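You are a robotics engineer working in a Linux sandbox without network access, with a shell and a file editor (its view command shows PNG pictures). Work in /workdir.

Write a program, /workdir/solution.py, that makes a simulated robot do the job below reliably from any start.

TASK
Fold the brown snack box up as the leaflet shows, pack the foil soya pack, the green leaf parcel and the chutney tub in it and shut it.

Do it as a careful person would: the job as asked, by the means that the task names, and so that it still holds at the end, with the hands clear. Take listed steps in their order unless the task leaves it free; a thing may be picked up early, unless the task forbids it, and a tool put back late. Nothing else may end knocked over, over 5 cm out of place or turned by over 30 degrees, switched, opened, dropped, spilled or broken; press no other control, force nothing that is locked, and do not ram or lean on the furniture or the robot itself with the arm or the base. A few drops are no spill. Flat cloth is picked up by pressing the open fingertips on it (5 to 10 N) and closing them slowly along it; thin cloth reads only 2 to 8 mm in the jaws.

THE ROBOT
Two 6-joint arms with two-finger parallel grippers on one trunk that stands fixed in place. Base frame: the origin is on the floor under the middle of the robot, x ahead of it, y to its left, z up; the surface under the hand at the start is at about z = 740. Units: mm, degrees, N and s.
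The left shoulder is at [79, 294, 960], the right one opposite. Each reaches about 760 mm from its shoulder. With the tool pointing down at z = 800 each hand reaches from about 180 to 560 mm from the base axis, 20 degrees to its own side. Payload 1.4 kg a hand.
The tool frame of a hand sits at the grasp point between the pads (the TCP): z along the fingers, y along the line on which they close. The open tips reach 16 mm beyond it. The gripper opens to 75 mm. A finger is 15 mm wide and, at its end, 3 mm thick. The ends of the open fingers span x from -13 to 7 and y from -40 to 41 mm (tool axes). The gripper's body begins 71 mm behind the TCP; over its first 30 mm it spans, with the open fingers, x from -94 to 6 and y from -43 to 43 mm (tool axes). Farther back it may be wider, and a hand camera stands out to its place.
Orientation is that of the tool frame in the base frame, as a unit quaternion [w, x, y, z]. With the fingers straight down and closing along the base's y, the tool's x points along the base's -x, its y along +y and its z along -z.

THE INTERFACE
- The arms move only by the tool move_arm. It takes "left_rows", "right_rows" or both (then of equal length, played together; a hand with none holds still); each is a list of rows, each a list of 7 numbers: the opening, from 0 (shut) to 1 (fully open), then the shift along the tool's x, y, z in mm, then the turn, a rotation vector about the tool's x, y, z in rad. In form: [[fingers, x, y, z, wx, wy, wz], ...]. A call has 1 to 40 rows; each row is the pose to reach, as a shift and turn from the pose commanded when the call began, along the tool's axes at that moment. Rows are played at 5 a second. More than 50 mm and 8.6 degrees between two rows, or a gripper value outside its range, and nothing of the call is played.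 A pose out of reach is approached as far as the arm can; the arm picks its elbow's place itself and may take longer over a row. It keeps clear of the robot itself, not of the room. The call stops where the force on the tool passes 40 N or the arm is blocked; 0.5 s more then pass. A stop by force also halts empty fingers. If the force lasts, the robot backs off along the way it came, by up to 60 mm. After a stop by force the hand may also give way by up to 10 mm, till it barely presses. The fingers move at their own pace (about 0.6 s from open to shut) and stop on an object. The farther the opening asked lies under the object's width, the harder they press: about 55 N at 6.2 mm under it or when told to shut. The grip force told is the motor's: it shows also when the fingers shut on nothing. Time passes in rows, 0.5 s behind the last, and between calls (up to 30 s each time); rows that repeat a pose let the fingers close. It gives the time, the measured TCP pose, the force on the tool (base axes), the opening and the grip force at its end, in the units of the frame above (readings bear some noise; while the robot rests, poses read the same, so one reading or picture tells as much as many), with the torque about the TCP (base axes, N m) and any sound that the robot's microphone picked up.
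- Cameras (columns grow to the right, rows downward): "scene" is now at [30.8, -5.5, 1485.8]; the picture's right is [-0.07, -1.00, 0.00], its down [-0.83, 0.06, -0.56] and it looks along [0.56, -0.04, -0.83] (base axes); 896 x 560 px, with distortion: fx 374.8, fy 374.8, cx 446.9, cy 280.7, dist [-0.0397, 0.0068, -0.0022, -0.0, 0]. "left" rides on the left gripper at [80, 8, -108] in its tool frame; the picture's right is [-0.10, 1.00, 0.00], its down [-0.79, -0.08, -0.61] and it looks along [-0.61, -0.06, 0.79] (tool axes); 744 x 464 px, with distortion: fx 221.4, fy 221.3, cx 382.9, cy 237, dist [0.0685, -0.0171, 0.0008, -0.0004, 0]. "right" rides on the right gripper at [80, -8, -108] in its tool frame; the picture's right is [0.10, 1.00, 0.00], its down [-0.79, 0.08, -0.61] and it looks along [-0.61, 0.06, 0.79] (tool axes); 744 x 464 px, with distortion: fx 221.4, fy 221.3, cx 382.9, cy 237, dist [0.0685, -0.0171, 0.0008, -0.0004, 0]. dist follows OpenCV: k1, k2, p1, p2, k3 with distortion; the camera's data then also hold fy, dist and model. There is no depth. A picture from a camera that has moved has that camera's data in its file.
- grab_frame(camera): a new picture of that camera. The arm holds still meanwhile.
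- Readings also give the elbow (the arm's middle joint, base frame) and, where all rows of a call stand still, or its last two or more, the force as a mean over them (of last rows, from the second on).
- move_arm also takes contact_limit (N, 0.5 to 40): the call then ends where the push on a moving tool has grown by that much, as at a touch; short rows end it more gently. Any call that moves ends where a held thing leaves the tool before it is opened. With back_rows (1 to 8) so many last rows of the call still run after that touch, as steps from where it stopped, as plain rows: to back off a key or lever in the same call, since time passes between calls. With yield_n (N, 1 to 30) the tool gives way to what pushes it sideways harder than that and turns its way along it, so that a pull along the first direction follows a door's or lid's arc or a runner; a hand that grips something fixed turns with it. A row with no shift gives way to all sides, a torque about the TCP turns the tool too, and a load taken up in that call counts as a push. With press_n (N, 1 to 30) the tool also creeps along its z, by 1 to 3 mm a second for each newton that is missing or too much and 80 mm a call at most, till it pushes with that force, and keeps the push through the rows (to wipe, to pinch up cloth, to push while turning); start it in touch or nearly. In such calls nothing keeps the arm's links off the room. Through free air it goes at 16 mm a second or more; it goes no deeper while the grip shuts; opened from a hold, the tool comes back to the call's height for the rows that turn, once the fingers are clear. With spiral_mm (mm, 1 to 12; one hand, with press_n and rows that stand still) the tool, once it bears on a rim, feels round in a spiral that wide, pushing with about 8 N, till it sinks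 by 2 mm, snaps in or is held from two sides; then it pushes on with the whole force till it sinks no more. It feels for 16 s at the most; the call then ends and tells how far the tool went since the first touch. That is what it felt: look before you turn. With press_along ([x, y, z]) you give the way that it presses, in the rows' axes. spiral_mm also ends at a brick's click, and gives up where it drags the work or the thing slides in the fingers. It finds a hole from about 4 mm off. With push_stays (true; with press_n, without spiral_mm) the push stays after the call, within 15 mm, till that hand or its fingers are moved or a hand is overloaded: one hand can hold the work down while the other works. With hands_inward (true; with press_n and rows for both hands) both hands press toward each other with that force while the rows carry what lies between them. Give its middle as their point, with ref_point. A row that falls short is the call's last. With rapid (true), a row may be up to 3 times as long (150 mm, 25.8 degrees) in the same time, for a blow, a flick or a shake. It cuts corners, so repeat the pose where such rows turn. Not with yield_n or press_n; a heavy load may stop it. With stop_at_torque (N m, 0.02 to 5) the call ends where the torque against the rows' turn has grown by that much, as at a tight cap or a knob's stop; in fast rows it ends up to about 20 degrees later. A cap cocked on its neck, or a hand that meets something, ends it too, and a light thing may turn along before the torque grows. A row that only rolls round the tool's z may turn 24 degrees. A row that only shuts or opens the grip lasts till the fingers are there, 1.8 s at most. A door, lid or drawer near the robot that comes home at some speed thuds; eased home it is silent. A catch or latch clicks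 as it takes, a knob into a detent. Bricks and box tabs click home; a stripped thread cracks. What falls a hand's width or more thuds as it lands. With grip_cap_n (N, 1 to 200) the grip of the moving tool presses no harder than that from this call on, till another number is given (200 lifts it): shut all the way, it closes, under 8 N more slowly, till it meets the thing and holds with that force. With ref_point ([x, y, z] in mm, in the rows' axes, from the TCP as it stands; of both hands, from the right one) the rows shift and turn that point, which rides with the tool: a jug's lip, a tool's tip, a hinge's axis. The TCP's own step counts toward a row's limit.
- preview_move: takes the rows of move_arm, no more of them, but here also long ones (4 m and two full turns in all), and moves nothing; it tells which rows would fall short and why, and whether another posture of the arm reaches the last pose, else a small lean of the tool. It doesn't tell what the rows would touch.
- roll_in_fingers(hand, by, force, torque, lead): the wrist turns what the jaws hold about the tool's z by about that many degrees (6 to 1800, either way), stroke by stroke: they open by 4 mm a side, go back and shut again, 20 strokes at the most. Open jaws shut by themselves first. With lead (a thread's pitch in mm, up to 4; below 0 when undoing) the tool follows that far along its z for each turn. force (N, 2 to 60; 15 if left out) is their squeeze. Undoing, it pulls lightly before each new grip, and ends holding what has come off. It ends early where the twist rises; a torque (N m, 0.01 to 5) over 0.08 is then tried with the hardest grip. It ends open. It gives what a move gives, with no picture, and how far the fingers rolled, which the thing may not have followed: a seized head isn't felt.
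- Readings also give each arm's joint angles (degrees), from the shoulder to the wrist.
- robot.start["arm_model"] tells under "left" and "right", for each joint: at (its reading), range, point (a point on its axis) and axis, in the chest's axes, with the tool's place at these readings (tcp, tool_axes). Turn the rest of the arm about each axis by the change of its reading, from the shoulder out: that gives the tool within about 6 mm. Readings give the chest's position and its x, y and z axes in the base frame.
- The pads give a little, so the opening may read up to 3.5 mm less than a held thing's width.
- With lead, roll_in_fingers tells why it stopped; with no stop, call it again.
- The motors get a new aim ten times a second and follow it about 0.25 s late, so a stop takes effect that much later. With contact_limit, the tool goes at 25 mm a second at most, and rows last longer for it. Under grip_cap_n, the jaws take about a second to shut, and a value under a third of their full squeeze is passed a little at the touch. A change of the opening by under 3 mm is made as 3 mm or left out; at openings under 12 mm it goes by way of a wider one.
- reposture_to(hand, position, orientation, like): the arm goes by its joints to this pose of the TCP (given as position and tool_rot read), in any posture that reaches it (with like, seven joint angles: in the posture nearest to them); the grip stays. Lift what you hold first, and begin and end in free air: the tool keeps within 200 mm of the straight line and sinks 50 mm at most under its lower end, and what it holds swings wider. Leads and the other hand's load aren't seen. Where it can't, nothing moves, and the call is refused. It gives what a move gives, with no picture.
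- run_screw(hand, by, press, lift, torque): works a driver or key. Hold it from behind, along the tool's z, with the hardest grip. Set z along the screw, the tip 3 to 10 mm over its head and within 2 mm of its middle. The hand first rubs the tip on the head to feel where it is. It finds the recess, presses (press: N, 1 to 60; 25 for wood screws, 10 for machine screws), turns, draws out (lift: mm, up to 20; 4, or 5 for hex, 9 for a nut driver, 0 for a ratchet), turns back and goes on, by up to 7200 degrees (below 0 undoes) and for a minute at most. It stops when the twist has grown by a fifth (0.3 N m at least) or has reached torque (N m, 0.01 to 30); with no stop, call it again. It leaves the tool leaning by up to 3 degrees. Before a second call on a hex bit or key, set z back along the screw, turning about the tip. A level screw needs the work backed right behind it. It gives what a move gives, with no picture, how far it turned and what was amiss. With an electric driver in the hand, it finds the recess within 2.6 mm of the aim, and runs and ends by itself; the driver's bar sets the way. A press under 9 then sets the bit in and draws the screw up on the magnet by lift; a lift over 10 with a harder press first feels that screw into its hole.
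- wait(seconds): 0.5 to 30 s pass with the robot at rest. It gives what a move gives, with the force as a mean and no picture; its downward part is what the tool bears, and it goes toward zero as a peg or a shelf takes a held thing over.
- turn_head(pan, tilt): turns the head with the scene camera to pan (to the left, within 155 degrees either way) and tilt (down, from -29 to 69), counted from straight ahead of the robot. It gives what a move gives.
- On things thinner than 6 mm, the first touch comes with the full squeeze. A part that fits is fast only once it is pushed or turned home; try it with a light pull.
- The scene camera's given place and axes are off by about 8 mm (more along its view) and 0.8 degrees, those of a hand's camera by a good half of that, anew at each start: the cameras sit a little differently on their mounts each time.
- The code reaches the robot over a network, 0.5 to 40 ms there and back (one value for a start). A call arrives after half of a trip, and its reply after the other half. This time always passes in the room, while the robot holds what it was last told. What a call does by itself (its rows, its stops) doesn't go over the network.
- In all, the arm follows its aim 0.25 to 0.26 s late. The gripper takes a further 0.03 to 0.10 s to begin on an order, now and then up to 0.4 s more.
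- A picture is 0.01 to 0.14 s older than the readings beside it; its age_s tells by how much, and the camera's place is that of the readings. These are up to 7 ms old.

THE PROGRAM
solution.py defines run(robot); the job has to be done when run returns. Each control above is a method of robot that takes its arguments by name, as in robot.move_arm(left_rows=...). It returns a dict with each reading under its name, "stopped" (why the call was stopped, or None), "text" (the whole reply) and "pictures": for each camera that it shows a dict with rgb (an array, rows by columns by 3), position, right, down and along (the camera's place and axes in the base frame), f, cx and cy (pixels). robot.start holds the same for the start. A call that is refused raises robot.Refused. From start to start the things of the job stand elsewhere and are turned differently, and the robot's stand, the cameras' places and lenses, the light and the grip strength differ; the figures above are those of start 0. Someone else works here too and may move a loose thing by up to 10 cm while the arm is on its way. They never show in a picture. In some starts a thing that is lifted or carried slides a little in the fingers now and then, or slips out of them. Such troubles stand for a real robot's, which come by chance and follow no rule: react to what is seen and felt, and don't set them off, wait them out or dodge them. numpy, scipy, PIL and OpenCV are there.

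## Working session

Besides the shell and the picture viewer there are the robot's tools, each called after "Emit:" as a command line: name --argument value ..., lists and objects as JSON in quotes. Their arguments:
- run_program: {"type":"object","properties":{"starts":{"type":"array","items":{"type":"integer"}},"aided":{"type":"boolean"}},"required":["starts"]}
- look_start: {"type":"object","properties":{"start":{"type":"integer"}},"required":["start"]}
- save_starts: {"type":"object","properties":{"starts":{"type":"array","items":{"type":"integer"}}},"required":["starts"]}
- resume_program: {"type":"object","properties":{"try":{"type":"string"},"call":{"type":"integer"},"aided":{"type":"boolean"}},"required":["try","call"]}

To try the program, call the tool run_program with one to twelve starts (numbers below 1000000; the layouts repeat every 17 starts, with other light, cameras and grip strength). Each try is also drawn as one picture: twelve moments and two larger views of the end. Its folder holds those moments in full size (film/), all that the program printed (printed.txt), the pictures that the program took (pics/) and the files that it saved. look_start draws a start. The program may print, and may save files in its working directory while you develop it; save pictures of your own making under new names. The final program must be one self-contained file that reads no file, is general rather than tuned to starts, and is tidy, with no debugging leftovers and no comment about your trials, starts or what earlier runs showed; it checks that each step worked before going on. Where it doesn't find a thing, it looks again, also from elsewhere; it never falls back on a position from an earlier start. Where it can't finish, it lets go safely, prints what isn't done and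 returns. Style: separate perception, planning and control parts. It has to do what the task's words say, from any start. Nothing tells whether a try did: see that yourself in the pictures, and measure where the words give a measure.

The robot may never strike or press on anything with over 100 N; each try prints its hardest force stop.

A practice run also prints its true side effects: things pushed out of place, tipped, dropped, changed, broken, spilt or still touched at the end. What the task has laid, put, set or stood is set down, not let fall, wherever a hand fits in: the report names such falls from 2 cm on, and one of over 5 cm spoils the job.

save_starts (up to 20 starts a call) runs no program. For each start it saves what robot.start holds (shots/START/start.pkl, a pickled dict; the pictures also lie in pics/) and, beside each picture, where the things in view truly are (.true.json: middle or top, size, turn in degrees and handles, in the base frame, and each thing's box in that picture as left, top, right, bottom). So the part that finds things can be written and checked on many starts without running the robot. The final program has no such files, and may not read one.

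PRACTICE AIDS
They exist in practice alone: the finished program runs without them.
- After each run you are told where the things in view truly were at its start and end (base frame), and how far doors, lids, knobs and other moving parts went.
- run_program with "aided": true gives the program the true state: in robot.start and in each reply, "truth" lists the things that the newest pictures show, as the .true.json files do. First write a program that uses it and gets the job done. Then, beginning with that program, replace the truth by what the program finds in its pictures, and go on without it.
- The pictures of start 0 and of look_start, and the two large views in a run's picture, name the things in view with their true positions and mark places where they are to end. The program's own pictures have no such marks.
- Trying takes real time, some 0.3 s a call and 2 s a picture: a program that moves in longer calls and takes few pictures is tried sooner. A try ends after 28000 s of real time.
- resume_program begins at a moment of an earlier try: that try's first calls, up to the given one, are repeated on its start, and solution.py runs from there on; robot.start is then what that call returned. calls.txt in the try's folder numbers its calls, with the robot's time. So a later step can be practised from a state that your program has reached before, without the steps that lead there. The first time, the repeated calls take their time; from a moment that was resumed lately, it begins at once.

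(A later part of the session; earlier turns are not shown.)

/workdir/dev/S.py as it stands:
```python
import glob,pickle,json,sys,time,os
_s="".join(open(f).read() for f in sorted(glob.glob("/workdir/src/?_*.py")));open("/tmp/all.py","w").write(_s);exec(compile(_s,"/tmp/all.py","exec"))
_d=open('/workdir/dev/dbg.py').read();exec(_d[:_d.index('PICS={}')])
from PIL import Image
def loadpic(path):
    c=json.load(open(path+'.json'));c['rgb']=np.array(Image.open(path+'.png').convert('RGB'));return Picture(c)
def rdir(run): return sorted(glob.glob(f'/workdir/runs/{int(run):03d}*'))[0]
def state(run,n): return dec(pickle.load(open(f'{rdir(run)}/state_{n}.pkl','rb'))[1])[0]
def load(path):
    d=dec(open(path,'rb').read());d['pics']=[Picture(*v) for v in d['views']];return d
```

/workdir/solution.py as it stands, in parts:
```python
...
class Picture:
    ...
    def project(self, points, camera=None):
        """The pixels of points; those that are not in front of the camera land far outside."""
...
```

Emit:
run_program --starts '[216,217,218,219,220,221,222,223,224,225,226,227]'

```text
start 216: the program ran to its end; ended at 1468 s after 793 calls; force stops 0; side effects: none; picture: runs/108_start216/film.png
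truly, at the start (base frame, mm): brown snack box middle [428.0, -80.0, 741.0], turned -160.0 degrees; foil soya pack middle [350.0, 214.0, 750.0], turned 130.0 degrees; brown snack box inside top [429.0, -82.0, 743.0], turned -160.0 degrees; green leaf parcel middle [532.0, 286.0, 750.0], turned 82.0 degrees; chutney tub middle [564.0, 159.0, 750.0], turned -69.0 degrees; brown snack box right side middle [322.0, -119.0, 741.0], turned to 0.0 degrees (shut 90.0, open 0.0); brown snack box right front ear middle [281.0, -9.0, 741.0], turned to -0.0 degrees (shut 90.0, open 0.0); brown snack box right back ear middle [363.0, -229.0, 741.0], turned to 0.0 degrees (shut 90.0, open 0.0); brown snack box front wall middle [387.0, 31.0, 741.0], turned to -0.0 degrees (shut 90.0, open 0.0); brown snack box back wall middle [469.0, -191.0, 741.0], turned to -0.0 degrees (shut 90.0, open 0.0); brown snack box wall top middle [377.0, 59.0, 741.0], turned to -0.0 degrees (shut 90.0, open 0.0); brown snack box inner wall middle [366.0, 87.0, 741.0], turned to -0.0 degrees (shut 90.0, open 0.0); brown snack box left side middle [534.0, -41.0, 741.0], turned to 0.0 degrees (shut 90.0, open 0.0); brown snack box left front ear middle [493.0, 70.0, 741.0], turned to -0.0 degrees (shut 90.0, open 0.0); brown snack box right lid wing middle [413.0, -336.0, 741.0], turned to 0.0 degrees (shut 90.0, open 0.0); brown snack box left back ear middle [575.0, -151.0, 741.0], turned to 0.0 degrees (shut 90.0, open 0.0)
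truly, at the end (base frame, mm): brown snack box back wall middle [396.0, -99.0, 768.0], turned to 87.7 degrees (shut 90.0, open 0.0); brown snack box wall top middle [380.0, 81.0, 794.0], turned to 91.5 degrees (shut 90.0, open 0.0); brown snack box front wall middle [380.0, 85.0, 768.0], turned to 89.5 degrees (shut 90.0, open 0.0); brown snack box inner wall middle [381.0, 77.0, 768.0], turned to 87.7 degrees (shut 90.0, open 0.0); brown snack box lid flap middle [381.0, 73.0, 771.0], turned to 86.8 degrees (shut 90.0, open 0.0)
truly, parts that move: brown snack box right side turns from 90 (shut) to 0 (open) degrees: 0 at the start, 0 to 160.4 on the way, 89.4 at the end; brown snack box right front ear turns from 90 (shut) to 0 (open) degrees: -0 at the start, -76.9 to 162.3 on the way, 89.6 at the end; brown snack box right back ear turns from 90 (shut) to 0 (open) degrees: 0 at the start, -76.9 to 162.9 on the way, 89.5 at the end; brown snack box front wall turns from 90 (shut) to 0 (open) degrees: -0 at the start, -1 to 90.4 on the way, 89.5 at the end; brown snack box back wall turns from 90 (shut) to 0 (open) degrees: -0 at the start, -1.5 to 90.5 on the way, 87.7 at the end; brown snack box wall top turns from 90 (shut) to 0 (open) degrees: -0 at the start, -0.1 to 96.8 on the way, 91.5 at the end; brown snack box inner wall turns from 90 (shut) to 0 (open) degrees: -0 at the start, -0 to 103.6 on the way, 87.7 at the end; brown snack box left side turns from 90 (shut) to 0 (open) degrees: 0 at the start, 0 to 153.9 on the way, 89.4 at the end
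The box is folded, packed and shut.

start 217: the program ran to its end; ended at 1549 s after 882 calls; force stops 0; side effects: none; picture: runs/108_start217/film.png
truly, at the start (base frame, mm): brown snack box middle [336.0, -7.0, 741.0], turned 178.0 degrees; foil soya pack middle [253.0, 271.0, 750.0], turned -18.0 degrees; brown snack box inside top [336.0, -8.0, 743.0], turned 178.0 degrees; green leaf parcel middle [529.0, 103.0, 750.0], turned 127.0 degrees; chutney tub middle [552.0, -9.0, 750.0], turned -69.0 degrees; brown snack box inner wall middle [341.0, 171.0, 741.0], turned to -0.0 degrees (shut 90.0, open 0.0); brown snack box back wall middle [332.0, -125.0, 741.0], turned to -0.0 degrees (shut 90.0, open 0.0); brown snack box wall top middle [340.0, 142.0, 741.0], turned to -0.0 degrees (shut 90.0, open 0.0); brown snack box front wall middle [340.0, 112.0, 741.0], turned to -0.0 degrees (shut 90.0, open 0.0); brown snack box right back ear middle [219.0, -120.0, 741.0], turned to 0.0 degrees (shut 90.0, open 0.0); brown snack box left back ear middle [445.0, -128.0, 741.0], turned to 0.0 degrees (shut 90.0, open 0.0); brown snack box right side middle [223.0, -3.0, 741.0], turned to 0.0 degrees (shut 90.0, open 0.0); brown snack box left front ear middle [452.0, 107.0, 741.0], turned to -0.0 degrees (shut 90.0, open 0.0); brown snack box right front ear middle [227.0, 115.0, 741.0], turned to -0.0 degrees (shut 90.0, open 0.0); brown snack box left side middle [449.0, -10.0, 741.0], turned to 0.0 degrees (shut 90.0, open 0.0); brown snack box lid middle [328.0, -238.0, 741.0], turned to 0.0 degrees (shut 90.0, open 0.0)
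truly, at the end (base frame, mm): brown snack box back wall middle [393.0, -101.0, 768.0], turned to 87.7 degrees (shut 90.0, open 0.0); brown snack box wall top middle [380.0, 80.0, 795.0], turned to 89.8 degrees (shut 90.0, open 0.0); brown snack box front wall middle [380.0, 84.0, 768.0], turned to 89.5 degrees (shut 90.0, open 0.0); brown snack box inner wall middle [381.0, 76.0, 768.0], turned to 89.5 degrees (shut 90.0, open 0.0); cup rack middle [265.0, 835.0, 748.0], turned -90.0 degrees
truly, parts that move: brown snack box inner wall turns from 90 (shut) to 0 (open) degrees: -0 at the start, -0 to 111.1 on the way, 89.5 at the end; brown snack box back wall turns from 90 (shut) to 0 (open) degrees: -0 at the start, -1.1 to 90.5 on the way, 87.7 at the end; brown snack box wall top turns from 90 (shut) to 0 (open) degrees: -0 at the start, -0.1 to 96.7 on the way, 89.8 at the end; brown snack box front wall turns from 90 (shut) to 0 (open) degrees: -0 at the start, -0.6 to 90.5 on the way, 89.5 at the end; brown snack box right back ear turns from 90 (shut) to 0 (open) degrees: 0 at the start, -60.7 to 162.4 on the way, 89.6 at the end; brown snack box left back ear turns from 90 (shut) to 0 (open) degrees: 0 at the start, -42.8 to 155.3 on the way, 89.5 at the end; brown snack box right side turns from 90 (shut) to 0 (open) degrees: 0 at the start, 0 to 156.8 on the way, 89.4 at the end; brown snack box left front ear turns from 90 (shut) to 0 (open) degrees: -0 at the start, -42.4 to 151.5 on the way, 89.6 at the end
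The box is folded, packed and shut.

start 218: the program ran to its end; ended at 1746 s after 985 calls; force stops 0; side effects: none; picture: runs/108_start218/film.png
truly, at the start (base frame, mm): brown snack box middle [436.0, -66.0, 741.0], turned -179.0 degrees; foil soya pack middle [714.0, 96.0, 750.0], turned -94.0 degrees; brown snack box inside top [436.0, -67.0, 743.0], turned -179.0 degrees; green leaf parcel middle [485.0, 243.0, 750.0], turned -139.0 degrees; chutney tub middle [588.0, 93.0, 750.0], turned -145.0 degrees; brown snack box right front ear middle [320.0, 49.0, 741.0], turned to -0.0 degrees (shut 90.0, open 0.0); brown snack box inner wall middle [432.0, 112.0, 741.0], turned to -0.0 degrees (shut 90.0, open 0.0); brown snack box wall top middle [432.0, 83.0, 741.0], turned to -0.0 degrees (shut 90.0, open 0.0); brown snack box right back ear middle [326.0, -186.0, 741.0], turned to 0.0 degrees (shut 90.0, open 0.0); brown snack box right side middle [323.0, -68.0, 741.0], turned to 0.0 degrees (shut 90.0, open 0.0); brown snack box front wall middle [433.0, 53.0, 741.0], turned to -0.0 degrees (shut 90.0, open 0.0); brown snack box back wall middle [439.0, -184.0, 741.0], turned to -0.0 degrees (shut 90.0, open 0.0); brown snack box right lid wing middle [340.0, -303.0, 741.0], turned to 0.0 degrees (shut 90.0, open 0.0); brown snack box lid middle [442.0, -297.0, 741.0], turned to 0.0 degrees (shut 90.0, open 0.0); brown snack box left front ear middle [546.0, 55.0, 741.0], turned to -0.0 degrees (shut 90.0, open 0.0); brown snack box left back ear middle [552.0, -180.0, 741.0], turned to 0.0 degrees (shut 90.0, open 0.0)
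truly, at the end (base frame, mm): brown snack box back wall middle [403.0, -86.0, 768.0], turned to 87.7 degrees (shut 90.0, open 0.0); cup rack middle [415.0, 785.0, 748.0], turned -90.0 degrees; brown snack box wall top middle [393.0, 95.0, 795.0], turned to 89.5 degrees (shut 90.0, open 0.0); brown snack box front wall middle [392.0, 98.0, 768.0], turned to 89.5 degrees (shut 90.0, open 0.0); brown snack box inner wall middle [393.0, 91.0, 768.0], turned to 89.8 degrees (shut 90.0, open 0.0); brown snack box lid flap middle [393.0, 86.0, 770.0], turned to 86.6 degrees (shut 90.0, open 0.0)
truly, parts that move: brown snack box right front ear turns from 90 (shut) to 0 (open) degrees: -0 at the start, -76.6 to 161.9 on the way, 89.6 at the end; brown snack box inner wall turns from 90 (shut) to 0 (open) degrees: -0 at the start, -0 to 109.8 on the way, 89.8 at the end; brown snack box wall top turns from 90 (shut) to 0 (open) degrees: -0 at the start, -0.1 to 97 on the way, 89.5 at the end; brown snack box right back ear turns from 90 (shut) to 0 (open) degrees: 0 at the start, -76.6 to 162.4 on the way, 89.5 at the end; brown snack box right side turns from 90 (shut) to 0 (open) degrees: 0 at the start, 0 to 160.3 on the way, 89.4 at the end; brown snack box front wall turns from 90 (shut) to 0 (open) degrees: -0 at the start, -2 to 90.4 on the way, 89.5 at the end; brown snack box back wall turns from 90 (shut) to 0 (open) degrees: -0 at the start, -2.2 to 90.5 on the way, 87.7 at the end; brown snack box right lid wing turns from 90 (shut) to 0 (open) degrees: 0 at the start, 0 to 152.3 on the way, 90.6 at the end
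The box is folded, packed and shut.

start 219: the program ran to its end; ended at 1774 s after 971 calls; force stops 0; side effects: none; picture: runs/108_start219/film.png
truly, at the start (base frame, mm): brown snack box middle [455.0, -123.0, 741.0], turned -146.0 degrees; foil soya pack middle [505.0, 159.0, 750.0], turned -148.0 degrees; brown snack box inside top [456.0, -124.0, 743.0], turned -146.0 degrees; green leaf parcel middle [645.0, 75.0, 750.0], turned -101.0 degrees; chutney tub middle [329.0, 118.0, 750.0], turned 82.0 degrees; brown snack box right front ear middle [296.0, -88.0, 741.0], turned to -0.0 degrees (shut 90.0, open 0.0); brown snack box right side middle [361.0, -186.0, 741.0], turned to 0.0 degrees (shut 90.0, open 0.0); brown snack box front wall middle [390.0, -24.0, 741.0], turned to -0.0 degrees (shut 90.0, open 0.0); brown snack box wall top middle [373.0, 0.0, 741.0], turned to -0.0 degrees (shut 90.0, open 0.0); brown snack box inner wall middle [357.0, 25.0, 741.0], turned to -0.0 degrees (shut 90.0, open 0.0); brown snack box left front ear middle [484.0, 38.0, 741.0], turned to -0.0 degrees (shut 90.0, open 0.0); brown snack box right back ear middle [427.0, -283.0, 741.0], turned to 0.0 degrees (shut 90.0, open 0.0); brown snack box back wall middle [521.0, -221.0, 741.0], turned to -0.0 degrees (shut 90.0, open 0.0); brown snack box left side middle [549.0, -60.0, 741.0], turned to 0.0 degrees (shut 90.0, open 0.0); brown snack box left back ear middle [615.0, -158.0, 741.0], turned to 0.0 degrees (shut 90.0, open 0.0); brown snack box right lid wing middle [500.0, -375.0, 741.0], turned to 0.0 degrees (shut 90.0, open 0.0)
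truly, at the end (base frame, mm): brown snack box back wall middle [392.0, -115.0, 768.0], turned to 87.8 degrees (shut 90.0, open 0.0); brown snack box wall top middle [385.0, 67.0, 795.0], turned to 87.2 degrees (shut 90.0, open 0.0); brown snack box front wall middle [385.0, 70.0, 768.0], turned to 89.5 degrees (shut 90.0, open 0.0); brown snack box inner wall middle [385.0, 63.0, 769.0], turned to 92.1 degrees (shut 90.0, open 0.0)
truly, parts that move: brown snack box right front ear turns from 90 (shut) to 0 (open) degrees: -0 at the start, -65.9 to 162 on the way, 89.6 at the end; brown snack box right side turns from 90 (shut) to 0 (open) degrees: 0 at the start, 0 to 158.5 on the way, 89.7 at the end; brown snack box front wall turns from 90 (shut) to 0 (open) degrees: -0 at the start, -1.1 to 90.5 on the way, 89.5 at the end; brown snack box wall top turns from 90 (shut) to 0 (open) degrees: -0 at the start, -0.1 to 87.2 on the way, 87.2 at the end; brown snack box inner wall turns from 90 (shut) to 0 (open) degrees: -0 at the start, -0 to 111.4 on the way, 92.1 at the end; brown snack box left front ear turns from 90 (shut) to 0 (open) degrees: -0 at the start, -8.1 to 160.3 on the way, 89.6 at the end; brown snack box right back ear turns from 90 (shut) to 0 (open) degrees: 0 at the start, -66.2 to 162.8 on the way, 89.6 at the end; brown snack box back wall turns from 90 (shut) to 0 (open) degrees: -0 at the start, -1.9 to 90.5 on the way, 87.8 at the end
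The box is folded, packed and shut.

start 220: the program ran to its end; ended at 1518 s after 876 calls; force stops 0; side effects: none; picture: runs/108_start220/film.png
truly, at the start (base frame, mm): brown snack box middle [333.0, -147.0, 741.0], turned -175.0 degrees; foil soya pack middle [468.0, 297.0, 750.0], turned -61.0 degrees; brown snack box inside top [333.0, -149.0, 743.0], turned -175.0 degrees; green leaf parcel middle [433.0, 158.0, 750.0], turned -174.0 degrees; chutney tub middle [271.0, 195.0, 750.0], turned -94.0 degrees; brown snack box inner wall middle [319.0, 30.0, 741.0], turned to 0.0 degrees (shut 90.0, open 0.0); brown snack box wall top middle [321.0, 1.0, 741.0], turned to -0.0 degrees (shut 90.0, open 0.0); brown snack box right front ear middle [211.0, -39.0, 741.0], turned to -0.0 degrees (shut 90.0, open 0.0); brown snack box front wall middle [323.0, -29.0, 741.0], turned to -0.0 degrees (shut 90.0, open 0.0); brown snack box right side middle [220.0, -156.0, 741.0], turned to 0.0 degrees (shut 90.0, open 0.0); brown snack box left front ear middle [436.0, -21.0, 741.0], turned to -0.0 degrees (shut 90.0, open 0.0); brown snack box left side middle [446.0, -138.0, 741.0], turned to 0.0 degrees (shut 90.0, open 0.0); brown snack box right back ear middle [230.0, -273.0, 741.0], turned to 0.0 degrees (shut 90.0, open 0.0); brown snack box back wall middle [342.0, -265.0, 741.0], turned to -0.0 degrees (shut 90.0, open 0.0); brown snack box left back ear middle [455.0, -255.0, 741.0], turned to 0.0 degrees (shut 90.0, open 0.0); brown snack box right lid wing middle [249.0, -389.0, 741.0], turned to 0.0 degrees (shut 90.0, open 0.0)
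truly, at the end (base frame, mm): brown snack box back wall middle [385.0, -111.0, 768.0], turned to 87.7 degrees (shut 90.0, open 0.0); brown snack box wall top middle [381.0, 70.0, 795.0], turned to 90.5 degrees (shut 90.0, open 0.0); brown snack box front wall middle [381.0, 73.0, 768.0], turned to 89.5 degrees (shut 90.0, open 0.0); brown snack box inner wall middle [381.0, 66.0, 768.0], turned to 88.7 degrees (shut 90.0, open 0.0); brown snack box lid flap middle [381.0, 61.0, 770.0], turned to 86.8 degrees (shut 90.0, open 0.0)
truly, parts that move: brown snack box inner wall turns from 90 (shut) to 0 (open) degrees: 0 at the start, 0 to 110.5 on the way, 88.7 at the end; brown snack box wall top turns from 90 (shut) to 0 (open) degrees: -0 at the start, -0.2 to 90.7 on the way, 90.5 at the end; brown snack box right front ear turns from 90 (shut) to 0 (open) degrees: -0 at the start, -72.4 to 162.4 on the way, 89.6 at the end; brown snack box front wall turns from 90 (shut) to 0 (open) degrees: -0 at the start, -1.5 to 90.4 on the way, 89.5 at the end; brown snack box right side turns from 90 (shut) to 0 (open) degrees: 0 at the start, 0 to 160.6 on the way, 89.4 at the end; brown snack box left front ear turns from 90 (shut) to 0 (open) degrees: -0 at the start, -56.6 to 152.1 on the way, 89.6 at the end; brown snack box left side turns from 90 (shut) to 0 (open) degrees: 0 at the start, 0 to 155.7 on the way, 90.4 at the end; brown snack box right back ear turns from 90 (shut) to 0 (open) degrees: 0 at the start, -72.8 to 162.6 on the way, 89.5 at the end
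The box is folded, packed and shut.

start 221: the program ran to its end; ended at 1659 s after 929 calls; force stops 1, the hardest at 40 N; side effects: none; picture: runs/108_start221/film.png
truly, at the start (base frame, mm): brown snack box middle [456.0, -72.0, 741.0], turned -165.0 degrees; foil soya pack middle [407.0, 190.0, 750.0], turned 29.0 degrees; brown snack box inside top [456.0, -74.0, 743.0], turned -165.0 degrees; green leaf parcel middle [540.0, 312.0, 750.0], turned 55.0 degrees; chutney tub middle [661.0, 146.0, 750.0], turned -19.0 degrees; brown snack box right side middle [346.0, -102.0, 741.0], turned to 0.0 degrees (shut 90.0, open 0.0); brown snack box right front ear middle [316.0, 11.0, 741.0], turned to -0.0 degrees (shut 90.0, open 0.0); brown snack box right back ear middle [378.0, -215.0, 741.0], turned to 0.0 degrees (shut 90.0, open 0.0); brown snack box front wall middle [425.0, 42.0, 741.0], turned to -0.0 degrees (shut 90.0, open 0.0); brown snack box inner wall middle [409.0, 99.0, 741.0], turned to -0.0 degrees (shut 90.0, open 0.0); brown snack box wall top middle [417.0, 71.0, 741.0], turned to -0.0 degrees (shut 90.0, open 0.0); brown snack box back wall middle [487.0, -186.0, 741.0], turned to -0.0 degrees (shut 90.0, open 0.0); brown snack box left side middle [565.0, -43.0, 741.0], turned to 0.0 degrees (shut 90.0, open 0.0); brown snack box left front ear middle [534.0, 71.0, 741.0], turned to -0.0 degrees (shut 90.0, open 0.0); brown snack box right lid wing middle [418.0, -326.0, 741.0], turned to 0.0 degrees (shut 90.0, open 0.0); brown snack box left back ear middle [596.0, -156.0, 741.0], turned to 0.0 degrees (shut 90.0, open 0.0)
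truly, at the end (base frame, mm): brown snack box wall top middle [402.0, 83.0, 795.0], turned to 86.6 degrees (shut 90.0, open 0.0); brown snack box front wall middle [402.0, 86.0, 768.0], turned to 89.5 degrees (shut 90.0, open 0.0); brown snack box back wall middle [408.0, -98.0, 768.0], turned to 87.6 degrees (shut 90.0, open 0.0); brown snack box inner wall middle [402.0, 79.0, 769.0], turned to 92.6 degrees (shut 90.0, open 0.0); brown snack box lid flap middle [402.0, 74.0, 771.0], turned to 87.0 degrees (shut 90.0, open 0.0)
truly, parts that move: brown snack box right side turns from 90 (shut) to 0 (open) degrees: 0 at the start, 0 to 143.3 on the way, 89.3 at the end; brown snack box right front ear turns from 90 (shut) to 0 (open) degrees: -0 at the start, -15.9 to 162.6 on the way, 89.6 at the end; brown snack box right back ear turns from 90 (shut) to 0 (open) degrees: 0 at the start, -16.2 to 162.9 on the way, 89.6 at the end; brown snack box front wall turns from 90 (shut) to 0 (open) degrees: -0 at the start, -1.3 to 90.4 on the way, 89.5 at the end; brown snack box inner wall turns from 90 (shut) to 0 (open) degrees: -0 at the start, -0 to 109.7 on the way, 92.6 at the end; brown snack box wall top turns from 90 (shut) to 0 (open) degrees: -0 at the start, -0.1 to 95.9 on the way, 86.6 at the end; brown snack box back wall turns from 90 (shut) to 0 (open) degrees: -0 at the start, -2.2 to 90.5 on the way, 87.6 at the end; brown snack box left side turns from 90 (shut) to 0 (open) degrees: 0 at the start, 0 to 157 on the way, 89.9 at the end
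The box is folded, packed and shut.

start 222: the program ran to its end; ended at 1540 s after 861 calls; force stops 0; side effects: none; picture: runs/108_start222/film.png
truly, at the start (base frame, mm): brown snack box middle [335.0, -57.0, 741.0], turned 178.0 degrees; foil soya pack middle [301.0, 226.0, 750.0], turned 67.0 degrees; brown snack box inside top [334.0, -59.0, 743.0], turned 178.0 degrees; green leaf parcel middle [465.0, 278.0, 750.0], turned -94.0 degrees; chutney tub middle [539.0, 15.0, 750.0], turned -43.0 degrees; brown snack box right side middle [221.0, -53.0, 741.0], turned to 0.0 degrees (shut 90.0, open 0.0); brown snack box inner wall middle [342.0, 120.0, 741.0], turned to -0.0 degrees (shut 90.0, open 0.0); brown snack box wall top middle [341.0, 91.0, 741.0], turned to -0.0 degrees (shut 90.0, open 0.0); brown snack box right back ear middle [217.0, -170.0, 741.0], turned to 0.0 degrees (shut 90.0, open 0.0); brown snack box right front ear middle [226.0, 65.0, 741.0], turned to -0.0 degrees (shut 90.0, open 0.0); brown snack box back wall middle [330.0, -176.0, 741.0], turned to -0.0 degrees (shut 90.0, open 0.0); brown snack box front wall middle [339.0, 61.0, 741.0], turned to -0.0 degrees (shut 90.0, open 0.0); brown snack box left front ear middle [452.0, 55.0, 741.0], turned to -0.0 degrees (shut 90.0, open 0.0); brown snack box left side middle [448.0, -62.0, 741.0], turned to 0.0 degrees (shut 90.0, open 0.0); brown snack box left back ear middle [443.0, -180.0, 741.0], turned to 0.0 degrees (shut 90.0, open 0.0); brown snack box right lid wing middle [222.0, -288.0, 741.0], turned to 0.0 degrees (shut 90.0, open 0.0)
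truly, at the end (base frame, mm): brown snack box back wall middle [398.0, -104.0, 768.0], turned to 87.7 degrees (shut 90.0, open 0.0); brown snack box wall top middle [381.0, 76.0, 794.0], turned to 92.4 degrees (shut 90.0, open 0.0); brown snack box front wall middle [380.0, 79.0, 768.0], turned to 89.5 degrees (shut 90.0, open 0.0); brown snack box inner wall middle [381.0, 72.0, 768.0], turned to 86.9 degrees (shut 90.0, open 0.0); brown snack box lid flap middle [381.0, 68.0, 769.0], turned to 86.2 degrees (shut 90.0, open 0.0)
truly, parts that move: brown snack box right side turns from 90 (shut) to 0 (open) degrees: 0 at the start, 0 to 156.8 on the way, 89.5 at the end; brown snack box inner wall turns from 90 (shut) to 0 (open) degrees: -0 at the start, -0 to 104.1 on the way, 86.9 at the end; brown snack box wall top turns from 90 (shut) to 0 (open) degrees: -0 at the start, -0.1 to 97 on the way, 92.4 at the end; brown snack box right back ear turns from 90 (shut) to 0 (open) degrees: 0 at the start, -60.6 to 162.5 on the way, 89.5 at the end; brown snack box right front ear turns from 90 (shut) to 0 (open) degrees: -0 at the start, -60.3 to 162 on the way, 89.6 at the end; brown snack box back wall turns from 90 (shut) to 0 (open) degrees: -0 at the start, -1.7 to 90.5 on the way, 87.7 at the end; brown snack box front wall turns from 90 (shut) to 0 (open) degrees: -0 at the start, -0.9 to 90.4 on the way, 89.5 at the end; brown snack box left front ear turns from 90 (shut) to 0 (open) degrees: -0 at the start, -50.7 to 155 on the way, 89.6 at the end
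The box is folded, packed and shut.

start 223: the program ran to its end; ended at 1405 s after 773 calls; force stops 0; side effects: none; picture: runs/108_start223/film.png
truly, at the start (base frame, mm): brown snack box middle [430.0, -152.0, 741.0], turned -173.0 degrees; foil soya pack middle [368.0, 249.0, 750.0], turned -119.0 degrees; brown snack box inside top [430.0, -154.0, 743.0], turned -173.0 degrees; green leaf parcel middle [537.0, 201.0, 750.0], turned -10.0 degrees; chutney tub middle [346.0, 126.0, 750.0], turned 49.0 degrees; brown snack box right front ear middle [303.0, -49.0, 741.0], turned to -0.0 degrees (shut 90.0, open 0.0); brown snack box right side middle [317.0, -165.0, 741.0], turned to 0.0 degrees (shut 90.0, open 0.0); brown snack box front wall middle [415.0, -34.0, 741.0], turned to -0.0 degrees (shut 90.0, open 0.0); brown snack box wall top middle [412.0, -5.0, 741.0], turned to -0.0 degrees (shut 90.0, open 0.0); brown snack box inner wall middle [408.0, 24.0, 741.0], turned to -0.0 degrees (shut 90.0, open 0.0); brown snack box right back ear middle [332.0, -282.0, 741.0], turned to 0.0 degrees (shut 90.0, open 0.0); brown snack box back wall middle [444.0, -269.0, 741.0], turned to -0.0 degrees (shut 90.0, open 0.0); brown snack box left front ear middle [528.0, -21.0, 741.0], turned to -0.0 degrees (shut 90.0, open 0.0); brown snack box left side middle [542.0, -138.0, 741.0], turned to 0.0 degrees (shut 90.0, open 0.0); brown snack box left back ear middle [556.0, -255.0, 741.0], turned to 0.0 degrees (shut 90.0, open 0.0); brown snack box right lid wing middle [356.0, -397.0, 741.0], turned to 0.0 degrees (shut 90.0, open 0.0)
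truly, at the end (base frame, mm): brown snack box back wall middle [392.0, -115.0, 768.0], turned to 87.7 degrees (shut 90.0, open 0.0); cup rack middle [365.0, 785.0, 748.0], turned -90.0 degrees; brown snack box wall top middle [385.0, 66.0, 794.0], turned to 92.0 degrees (shut 90.0, open 0.0); brown snack box front wall middle [385.0, 69.0, 768.0], turned to 89.5 degrees (shut 90.0, open 0.0); brown snack box inner wall middle [386.0, 62.0, 768.0], turned to 87.2 degrees (shut 90.0, open 0.0)
truly, parts that move: brown snack box right front ear turns from 90 (shut) to 0 (open) degrees: -0 at the start, -21.4 to 162.6 on the way, 89.6 at the end; brown snack box right side turns from 90 (shut) to 0 (open) degrees: 0 at the start, 0 to 145.7 on the way, 89.6 at the end; brown snack box front wall turns from 90 (shut) to 0 (open) degrees: -0 at the start, -1.4 to 90.5 on the way, 89.5 at the end; brown snack box wall top turns from 90 (shut) to 0 (open) degrees: -0 at the start, -0.2 to 96.6 on the way, 92 at the end; brown snack box inner wall turns from 90 (shut) to 0 (open) degrees: -0 at the start, -0 to 109.4 on the way, 87.2 at the end; brown snack box right back ear turns from 90 (shut) to 0 (open) degrees: 0 at the start, -21.7 to 162.7 on the way, 89.5 at the end; brown snack box back wall turns from 90 (shut) to 0 (open) degrees: -0 at the start, -1.9 to 90.5 on the way, 87.7 at the end; brown snack box left front ear turns from 90 (shut) to 0 (open) degrees: -0 at the start, -62.8 to 150.5 on the way, 89.6 at the end
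The box is folded, packed and shut.

start 224: the program ran to its end; ended at 1616 s after 862 calls; force stops 0; side effects: none; picture: runs/108_start224/film.png
truly, at the start (base frame, mm): brown snack box middle [509.0, -126.0, 741.0], turned 172.0 degrees; foil soya pack middle [446.0, 175.0, 750.0], turned 6.0 degrees; brown snack box inside top [509.0, -128.0, 743.0], turned 172.0 degrees; green leaf parcel middle [575.0, 243.0, 750.0], turned 90.0 degrees; chutney tub middle [635.0, 39.0, 750.0], turned -131.0 degrees; brown snack box right side middle [397.0, -111.0, 741.0], turned to 0.0 degrees (shut 90.0, open 0.0); brown snack box right back ear middle [382.0, -227.0, 741.0], turned to 0.0 degrees (shut 90.0, open 0.0); brown snack box right front ear middle [413.0, 6.0, 741.0], turned to -0.0 degrees (shut 90.0, open 0.0); brown snack box inner wall middle [533.0, 50.0, 741.0], turned to -0.0 degrees (shut 90.0, open 0.0); brown snack box back wall middle [493.0, -243.0, 741.0], turned to -0.0 degrees (shut 90.0, open 0.0); brown snack box right lid wing middle [376.0, -345.0, 741.0], turned to 0.0 degrees (shut 90.0, open 0.0); brown snack box wall top middle [529.0, 21.0, 741.0], turned to -0.0 degrees (shut 90.0, open 0.0); brown snack box front wall middle [525.0, -9.0, 741.0], turned to -0.0 degrees (shut 90.0, open 0.0); brown snack box lid middle [478.0, -355.0, 741.0], turned to 0.0 degrees (shut 90.0, open 0.0); brown snack box left side middle [621.0, -141.0, 741.0], turned to 0.0 degrees (shut 90.0, open 0.0); brown snack box left back ear middle [606.0, -257.0, 741.0], turned to 0.0 degrees (shut 90.0, open 0.0)
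truly, at the end (base frame, mm): brown snack box wall top middle [403.0, 75.0, 794.0], turned to 92.7 degrees (shut 90.0, open 0.0); brown snack box back wall middle [405.0, -107.0, 768.0], turned to 87.7 degrees (shut 90.0, open 0.0); brown snack box front wall middle [403.0, 78.0, 768.0], turned to 89.5 degrees (shut 90.0, open 0.0); brown snack box inner wall middle [404.0, 71.0, 768.0], turned to 86.5 degrees (shut 90.0, open 0.0); brown snack box lid flap middle [404.0, 66.0, 770.0], turned to 86.7 degrees (shut 90.0, open 0.0); cup rack middle [415.0, 785.0, 748.0], turned -90.0 degrees
truly, parts that move: brown snack box right side turns from 90 (shut) to 0 (open) degrees: 0 at the start, 0 to 153.8 on the way, 89.6 at the end; brown snack box right back ear turns from 90 (shut) to 0 (open) degrees: 0 at the start, -50.7 to 161.6 on the way, 89.5 at the end; brown snack box right front ear turns from 90 (shut) to 0 (open) degrees: -0 at the start, -50.3 to 162.6 on the way, 89.6 at the end; brown snack box inner wall turns from 90 (shut) to 0 (open) degrees: -0 at the start, -0 to 105.1 on the way, 86.5 at the end; brown snack box back wall turns from 90 (shut) to 0 (open) degrees: -0 at the start, -6.1 to 90.5 on the way, 87.7 at the end; brown snack box right lid wing turns from 90 (shut) to 0 (open) degrees: 0 at the start, 0 to 152.1 on the way, 90.6 at the end; brown snack box wall top turns from 90 (shut) to 0 (open) degrees: -0 at the start, -0.2 to 96.4 on the way, 92.7 at the end; brown snack box front wall turns from 90 (shut) to 0 (open) degrees: -0 at the start, -1.3 to 90.4 on the way, 89.5 at the end
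The box is folded, packed and shut.

start 225: the program ran to its end; ended at 1640 s after 912 calls; force stops 1, the hardest at 40 N; side effects: none; picture: runs/108_start225/film.png
truly, at the start (base frame, mm): brown snack box middle [296.0, -70.0, 741.0], turned -179.0 degrees; foil soya pack middle [253.0, 212.0, 750.0], turned 150.0 degrees; brown snack box inside top [296.0, -72.0, 743.0], turned -179.0 degrees; green leaf parcel middle [410.0, 191.0, 750.0], turned -70.0 degrees; chutney tub middle [598.0, 119.0, 750.0], turned -119.0 degrees; brown snack box inner wall middle [293.0, 107.0, 741.0], turned to -0.0 degrees (shut 90.0, open 0.0); brown snack box right side middle [182.0, -72.0, 741.0], turned to 0.0 degrees (shut 90.0, open 0.0); brown snack box wall top middle [294.0, 78.0, 741.0], turned to -0.0 degrees (shut 90.0, open 0.0); brown snack box front wall middle [294.0, 48.0, 741.0], turned to -0.0 degrees (shut 90.0, open 0.0); brown snack box back wall middle [297.0, -189.0, 741.0], turned to -0.0 degrees (shut 90.0, open 0.0); brown snack box right front ear middle [181.0, 46.0, 741.0], turned to -0.0 degrees (shut 90.0, open 0.0); brown snack box right back ear middle [184.0, -189.0, 741.0], turned to 0.0 degrees (shut 90.0, open 0.0); brown snack box left front ear middle [407.0, 49.0, 741.0], turned to -0.0 degrees (shut 90.0, open 0.0); brown snack box left side middle [409.0, -69.0, 741.0], turned to 0.0 degrees (shut 90.0, open 0.0); brown snack box left back ear middle [410.0, -186.0, 741.0], turned to 0.0 degrees (shut 90.0, open 0.0); brown snack box lid middle [299.0, -302.0, 741.0], turned to 0.0 degrees (shut 90.0, open 0.0)
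truly, at the end (base frame, mm): brown snack box back wall middle [371.0, -116.0, 768.0], turned to 87.7 degrees (shut 90.0, open 0.0); brown snack box wall top middle [345.0, 63.0, 795.0], turned to 88.4 degrees (shut 90.0, open 0.0); brown snack box front wall middle [344.0, 66.0, 768.0], turned to 89.5 degrees (shut 90.0, open 0.0); brown snack box inner wall middle [345.0, 59.0, 769.0], turned to 90.8 degrees (shut 90.0, open 0.0); brown snack box lid flap middle [346.0, 55.0, 771.0], turned to 86.9 degrees (shut 90.0, open 0.0); brown snack box right lid wing middle [277.0, -40.0, 773.0], turned to 91.0 degrees (shut 90.0, open 0.0)
truly, parts that move: brown snack box inner wall turns from 90 (shut) to 0 (open) degrees: -0 at the start, -0 to 112 on the way, 90.8 at the end; brown snack box right side turns from 90 (shut) to 0 (open) degrees: 0 at the start, 0 to 151.8 on the way, 90.8 at the end; brown snack box wall top turns from 90 (shut) to 0 (open) degrees: -0 at the start, -0.1 to 89.1 on the way, 88.4 at the end; brown snack box front wall turns from 90 (shut) to 0 (open) degrees: -0 at the start, -2 to 90.4 on the way, 89.5 at the end; brown snack box back wall turns from 90 (shut) to 0 (open) degrees: -0 at the start, -1.9 to 90.5 on the way, 87.7 at the end; brown snack box right front ear turns from 90 (shut) to 0 (open) degrees: -0 at the start, -43.2 to 161.1 on the way, 89.6 at the end; brown snack box right back ear turns from 90 (shut) to 0 (open) degrees: 0 at the start, -43.6 to 160.3 on the way, 89.8 at the end; brown snack box left front ear turns from 90 (shut) to 0 (open) degrees: -0 at the start, -63.7 to 156.6 on the way, 89.6 at the end
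The box is folded, packed and shut.

start 226: the program ran to its end; ended at 1467 s after 864 calls; force stops 0; side effects: none; picture: runs/108_start226/film.png
truly, at the start (base frame, mm): brown snack box middle [366.0, -126.0, 741.0], turned 160.0 degrees; foil soya pack middle [597.0, 176.0, 750.0], turned 158.0 degrees; brown snack box inside top [365.0, -128.0, 743.0], turned 160.0 degrees; green leaf parcel middle [505.0, 283.0, 750.0], turned -13.0 degrees; chutney tub middle [414.0, 157.0, 750.0], turned 177.0 degrees; brown snack box right side middle [259.0, -88.0, 741.0], turned to 0.0 degrees (shut 90.0, open 0.0); brown snack box right front ear middle [299.0, 23.0, 741.0], turned to -0.0 degrees (shut 90.0, open 0.0); brown snack box right back ear middle [220.0, -199.0, 741.0], turned to 0.0 degrees (shut 90.0, open 0.0); brown snack box front wall middle [406.0, -15.0, 741.0], turned to -0.0 degrees (shut 90.0, open 0.0); brown snack box wall top middle [416.0, 13.0, 741.0], turned to -0.0 degrees (shut 90.0, open 0.0); brown snack box back wall middle [326.0, -237.0, 741.0], turned to -0.0 degrees (shut 90.0, open 0.0); brown snack box inner wall middle [426.0, 41.0, 741.0], turned to -0.0 degrees (shut 90.0, open 0.0); brown snack box left side middle [472.0, -164.0, 741.0], turned to -0.0 degrees (shut 90.0, open 0.0); brown snack box left front ear middle [512.0, -53.0, 741.0], turned to -0.0 degrees (shut 90.0, open 0.0); brown snack box right lid wing middle [190.0, -313.0, 741.0], turned to 0.0 degrees (shut 90.0, open 0.0); brown snack box left back ear middle [433.0, -275.0, 741.0], turned to 0.0 degrees (shut 90.0, open 0.0)
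truly, at the end (base frame, mm): brown snack box back wall middle [392.0, -109.0, 768.0], turned to 87.6 degrees (shut 90.0, open 0.0); brown snack box wall top middle [384.0, 72.0, 794.0], turned to 90.8 degrees (shut 90.0, open 0.0); brown snack box front wall middle [384.0, 75.0, 768.0], turned to 89.5 degrees (shut 90.0, open 0.0); brown snack box inner wall middle [384.0, 68.0, 768.0], turned to 88.4 degrees (shut 90.0, open 0.0); brown snack box lid flap middle [385.0, 64.0, 771.0], turned to 86.9 degrees (shut 90.0, open 0.0)
truly, parts that move: brown snack box right side turns from 90 (shut) to 0 (open) degrees: 0 at the start, 0 to 154 on the way, 89.4 at the end; brown snack box right front ear turns from 90 (shut) to 0 (open) degrees: -0 at the start, -51 to 162.5 on the way, 89.6 at the end; brown snack box right back ear turns from 90 (shut) to 0 (open) degrees: 0 at the start, -51.4 to 162.2 on the way, 89.5 at the end; brown snack box front wall turns from 90 (shut) to 0 (open) degrees: -0 at the start, -0.5 to 90.4 on the way, 89.5 at the end; brown snack box wall top turns from 90 (shut) to 0 (open) degrees: -0 at the start, -0.2 to 92.9 on the way, 90.8 at the end; brown snack box back wall turns from 90 (shut) to 0 (open) degrees: -0 at the start, -1.9 to 90.5 on the way, 87.6 at the end; brown snack box inner wall turns from 90 (shut) to 0 (open) degrees: -0 at the start, -0 to 111.2 on the way, 88.4 at the end; brown snack box left side turns from 90 (shut) to 0 (open) degrees: -0 at the start, -0 to 155.8 on the way, 89.4 at the end
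The box is folded, packed and shut.

start 227: the program ran to its end; ended at 1451 s after 799 calls; force stops 0; side effects: none; picture: runs/108_start227/film.png
truly, at the start (base frame, mm): brown snack box middle [414.0, -35.0, 741.0], turned 146.0 degrees; foil soya pack middle [343.0, 250.0, 750.0], turned 120.0 degrees; brown snack box inside top [413.0, -37.0, 743.0], turned 146.0 degrees; green leaf parcel middle [519.0, 263.0, 750.0], turned 127.0 degrees; chutney tub middle [639.0, 199.0, 750.0], turned -158.0 degrees; brown snack box right back ear middle [254.0, -69.0, 741.0], turned to 0.0 degrees (shut 90.0, open 0.0); brown snack box right side middle [321.0, 29.0, 741.0], turned to 0.0 degrees (shut 90.0, open 0.0); brown snack box back wall middle [347.0, -133.0, 741.0], turned to -0.0 degrees (shut 90.0, open 0.0); brown snack box right lid wing middle [197.0, -171.0, 741.0], turned to 0.0 degrees (shut 90.0, open 0.0); brown snack box right front ear middle [387.0, 126.0, 741.0], turned to -0.0 degrees (shut 90.0, open 0.0); brown snack box lid middle [284.0, -226.0, 741.0], turned to -0.0 degrees (shut 90.0, open 0.0); brown snack box front wall middle [481.0, 62.0, 741.0], turned to -0.0 degrees (shut 90.0, open 0.0); brown snack box left back ear middle [441.0, -196.0, 741.0], turned to 0.0 degrees (shut 90.0, open 0.0); brown snack box left side middle [507.0, -99.0, 741.0], turned to -0.0 degrees (shut 90.0, open 0.0); brown snack box wall top middle [498.0, 87.0, 741.0], turned to -0.0 degrees (shut 90.0, open 0.0); brown snack box inner wall middle [514.0, 111.0, 741.0], turned to -0.0 degrees (shut 90.0, open 0.0)
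truly, at the end (base frame, mm): brown snack box back wall middle [417.0, -107.0, 768.0], turned to 87.7 degrees (shut 90.0, open 0.0); brown snack box wall top middle [402.0, 73.0, 794.0], turned to 91.7 degrees (shut 90.0, open 0.0); brown snack box front wall middle [402.0, 77.0, 768.0], turned to 89.5 degrees (shut 90.0, open 0.0); brown snack box inner wall middle [402.0, 69.0, 768.0], turned to 87.5 degrees (shut 90.0, open 0.0); brown snack box lid flap middle [403.0, 65.0, 770.0], turned to 86.7 degrees (shut 90.0, open 0.0)
truly, parts that move: brown snack box right back ear turns from 90 (shut) to 0 (open) degrees: 0 at the start, -49.7 to 161.9 on the way, 89.5 at the end; brown snack box right side turns from 90 (shut) to 0 (open) degrees: 0 at the start, 0 to 153.6 on the way, 89.5 at the end; brown snack box back wall turns from 90 (shut) to 0 (open) degrees: -0 at the start, -1.8 to 90.5 on the way, 87.7 at the end; brown snack box right lid wing turns from 90 (shut) to 0 (open) degrees: 0 at the start, 0 to 152.9 on the way, 91 at the end; brown snack box right front ear turns from 90 (shut) to 0 (open) degrees: -0 at the start, -49.3 to 162.1 on the way, 89.6 at the end; brown snack box lid turns from 90 (shut) to 0 (open) degrees: -0 at the start, -3.8 to 93 on the way, 93 at the end; brown snack box front wall turns from 90 (shut) to 0 (open) degrees: -0 at the start, -0.3 to 90.5 on the way, 89.5 at the end; brown snack box left back ear turns from 90 (shut) to 0 (open) degrees: 0 at the start, -54.6 to 153.3 on the way, 89.5 at the end
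The box is folded, packed and shut.
```

```bash
cd /workdir/dev; grep -n "open(" ../solution.py; cmp ../solution.py solution_103.py && echo same; cat > /tmp/a.py <<'EOF'
from S import *
from PIL import ImageDraw
W=300
for tag,idx in (('packed',-2),('shut',-1)):
    sheet=Image.new('RGB',(4*W+0,3*W))
    for i,d in enumerate(sorted(glob.glob('/workdir/runs/108_start*'))):
        f=sorted(glob.glob(d+'/pics/*_scene.png'),key=lambda s:int(os.path.basename(s).split('_')[0]))[idx]
        p=loadpic(f[:-4]);c=p.project(np.array([390,-15,770.]));r=int(p.focal[0]*0.2)
        im=Image.open(f).convert('RGB').crop((int(c[0])-r,int(c[1])-r,int(c[0])+r,int(c[1])+r)).resize((W,W),Image.LANCZOS)
        ImageDraw.Draw(im).text((3,3),d[-3:]+' '+os.path.basename(f),fill='yellow')
        sheet.paste(im,(i%4*W,i//4*W))
    sheet.save(f'/tmp/{tag}.png')
EOF
OMP_NUM_THREADS=1 python - </tmp/a.py; cat C.py; head -5 ../runs/108_start221/calls.txt
```

```text
782:    def shows_front_wall_open(self, box):
1991:        if self.arms.clicked(2) and tracker.shows_front_wall_open(self.room.box):
same
# C.py run: calls between looks, from calls.txt
import sys,re
L=[l.split() for l in open(f'/workdir/runs/{sys.argv[1]}/calls.txt')];s='';t0=0;n0=1
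for l in L:
    t=float(l[1]);d=t-t0;t0=t
    s+={'g':'g','r':'R','t':'H','w':f'W{d:.0f} '}.get(l[3][0]) or ('.' if d<1 else f'{d:.0f} ')
    if s.endswith('ggg'): print(n0,f'{t:.0f}s',s[:-3]);s='';n0=int(l[0])
1 1.6 s reposture_to
2 3.3 s reposture_to
3 4.5 s turn_head
4 4.5 s grab_frame
5 6.4 s turn_head
```

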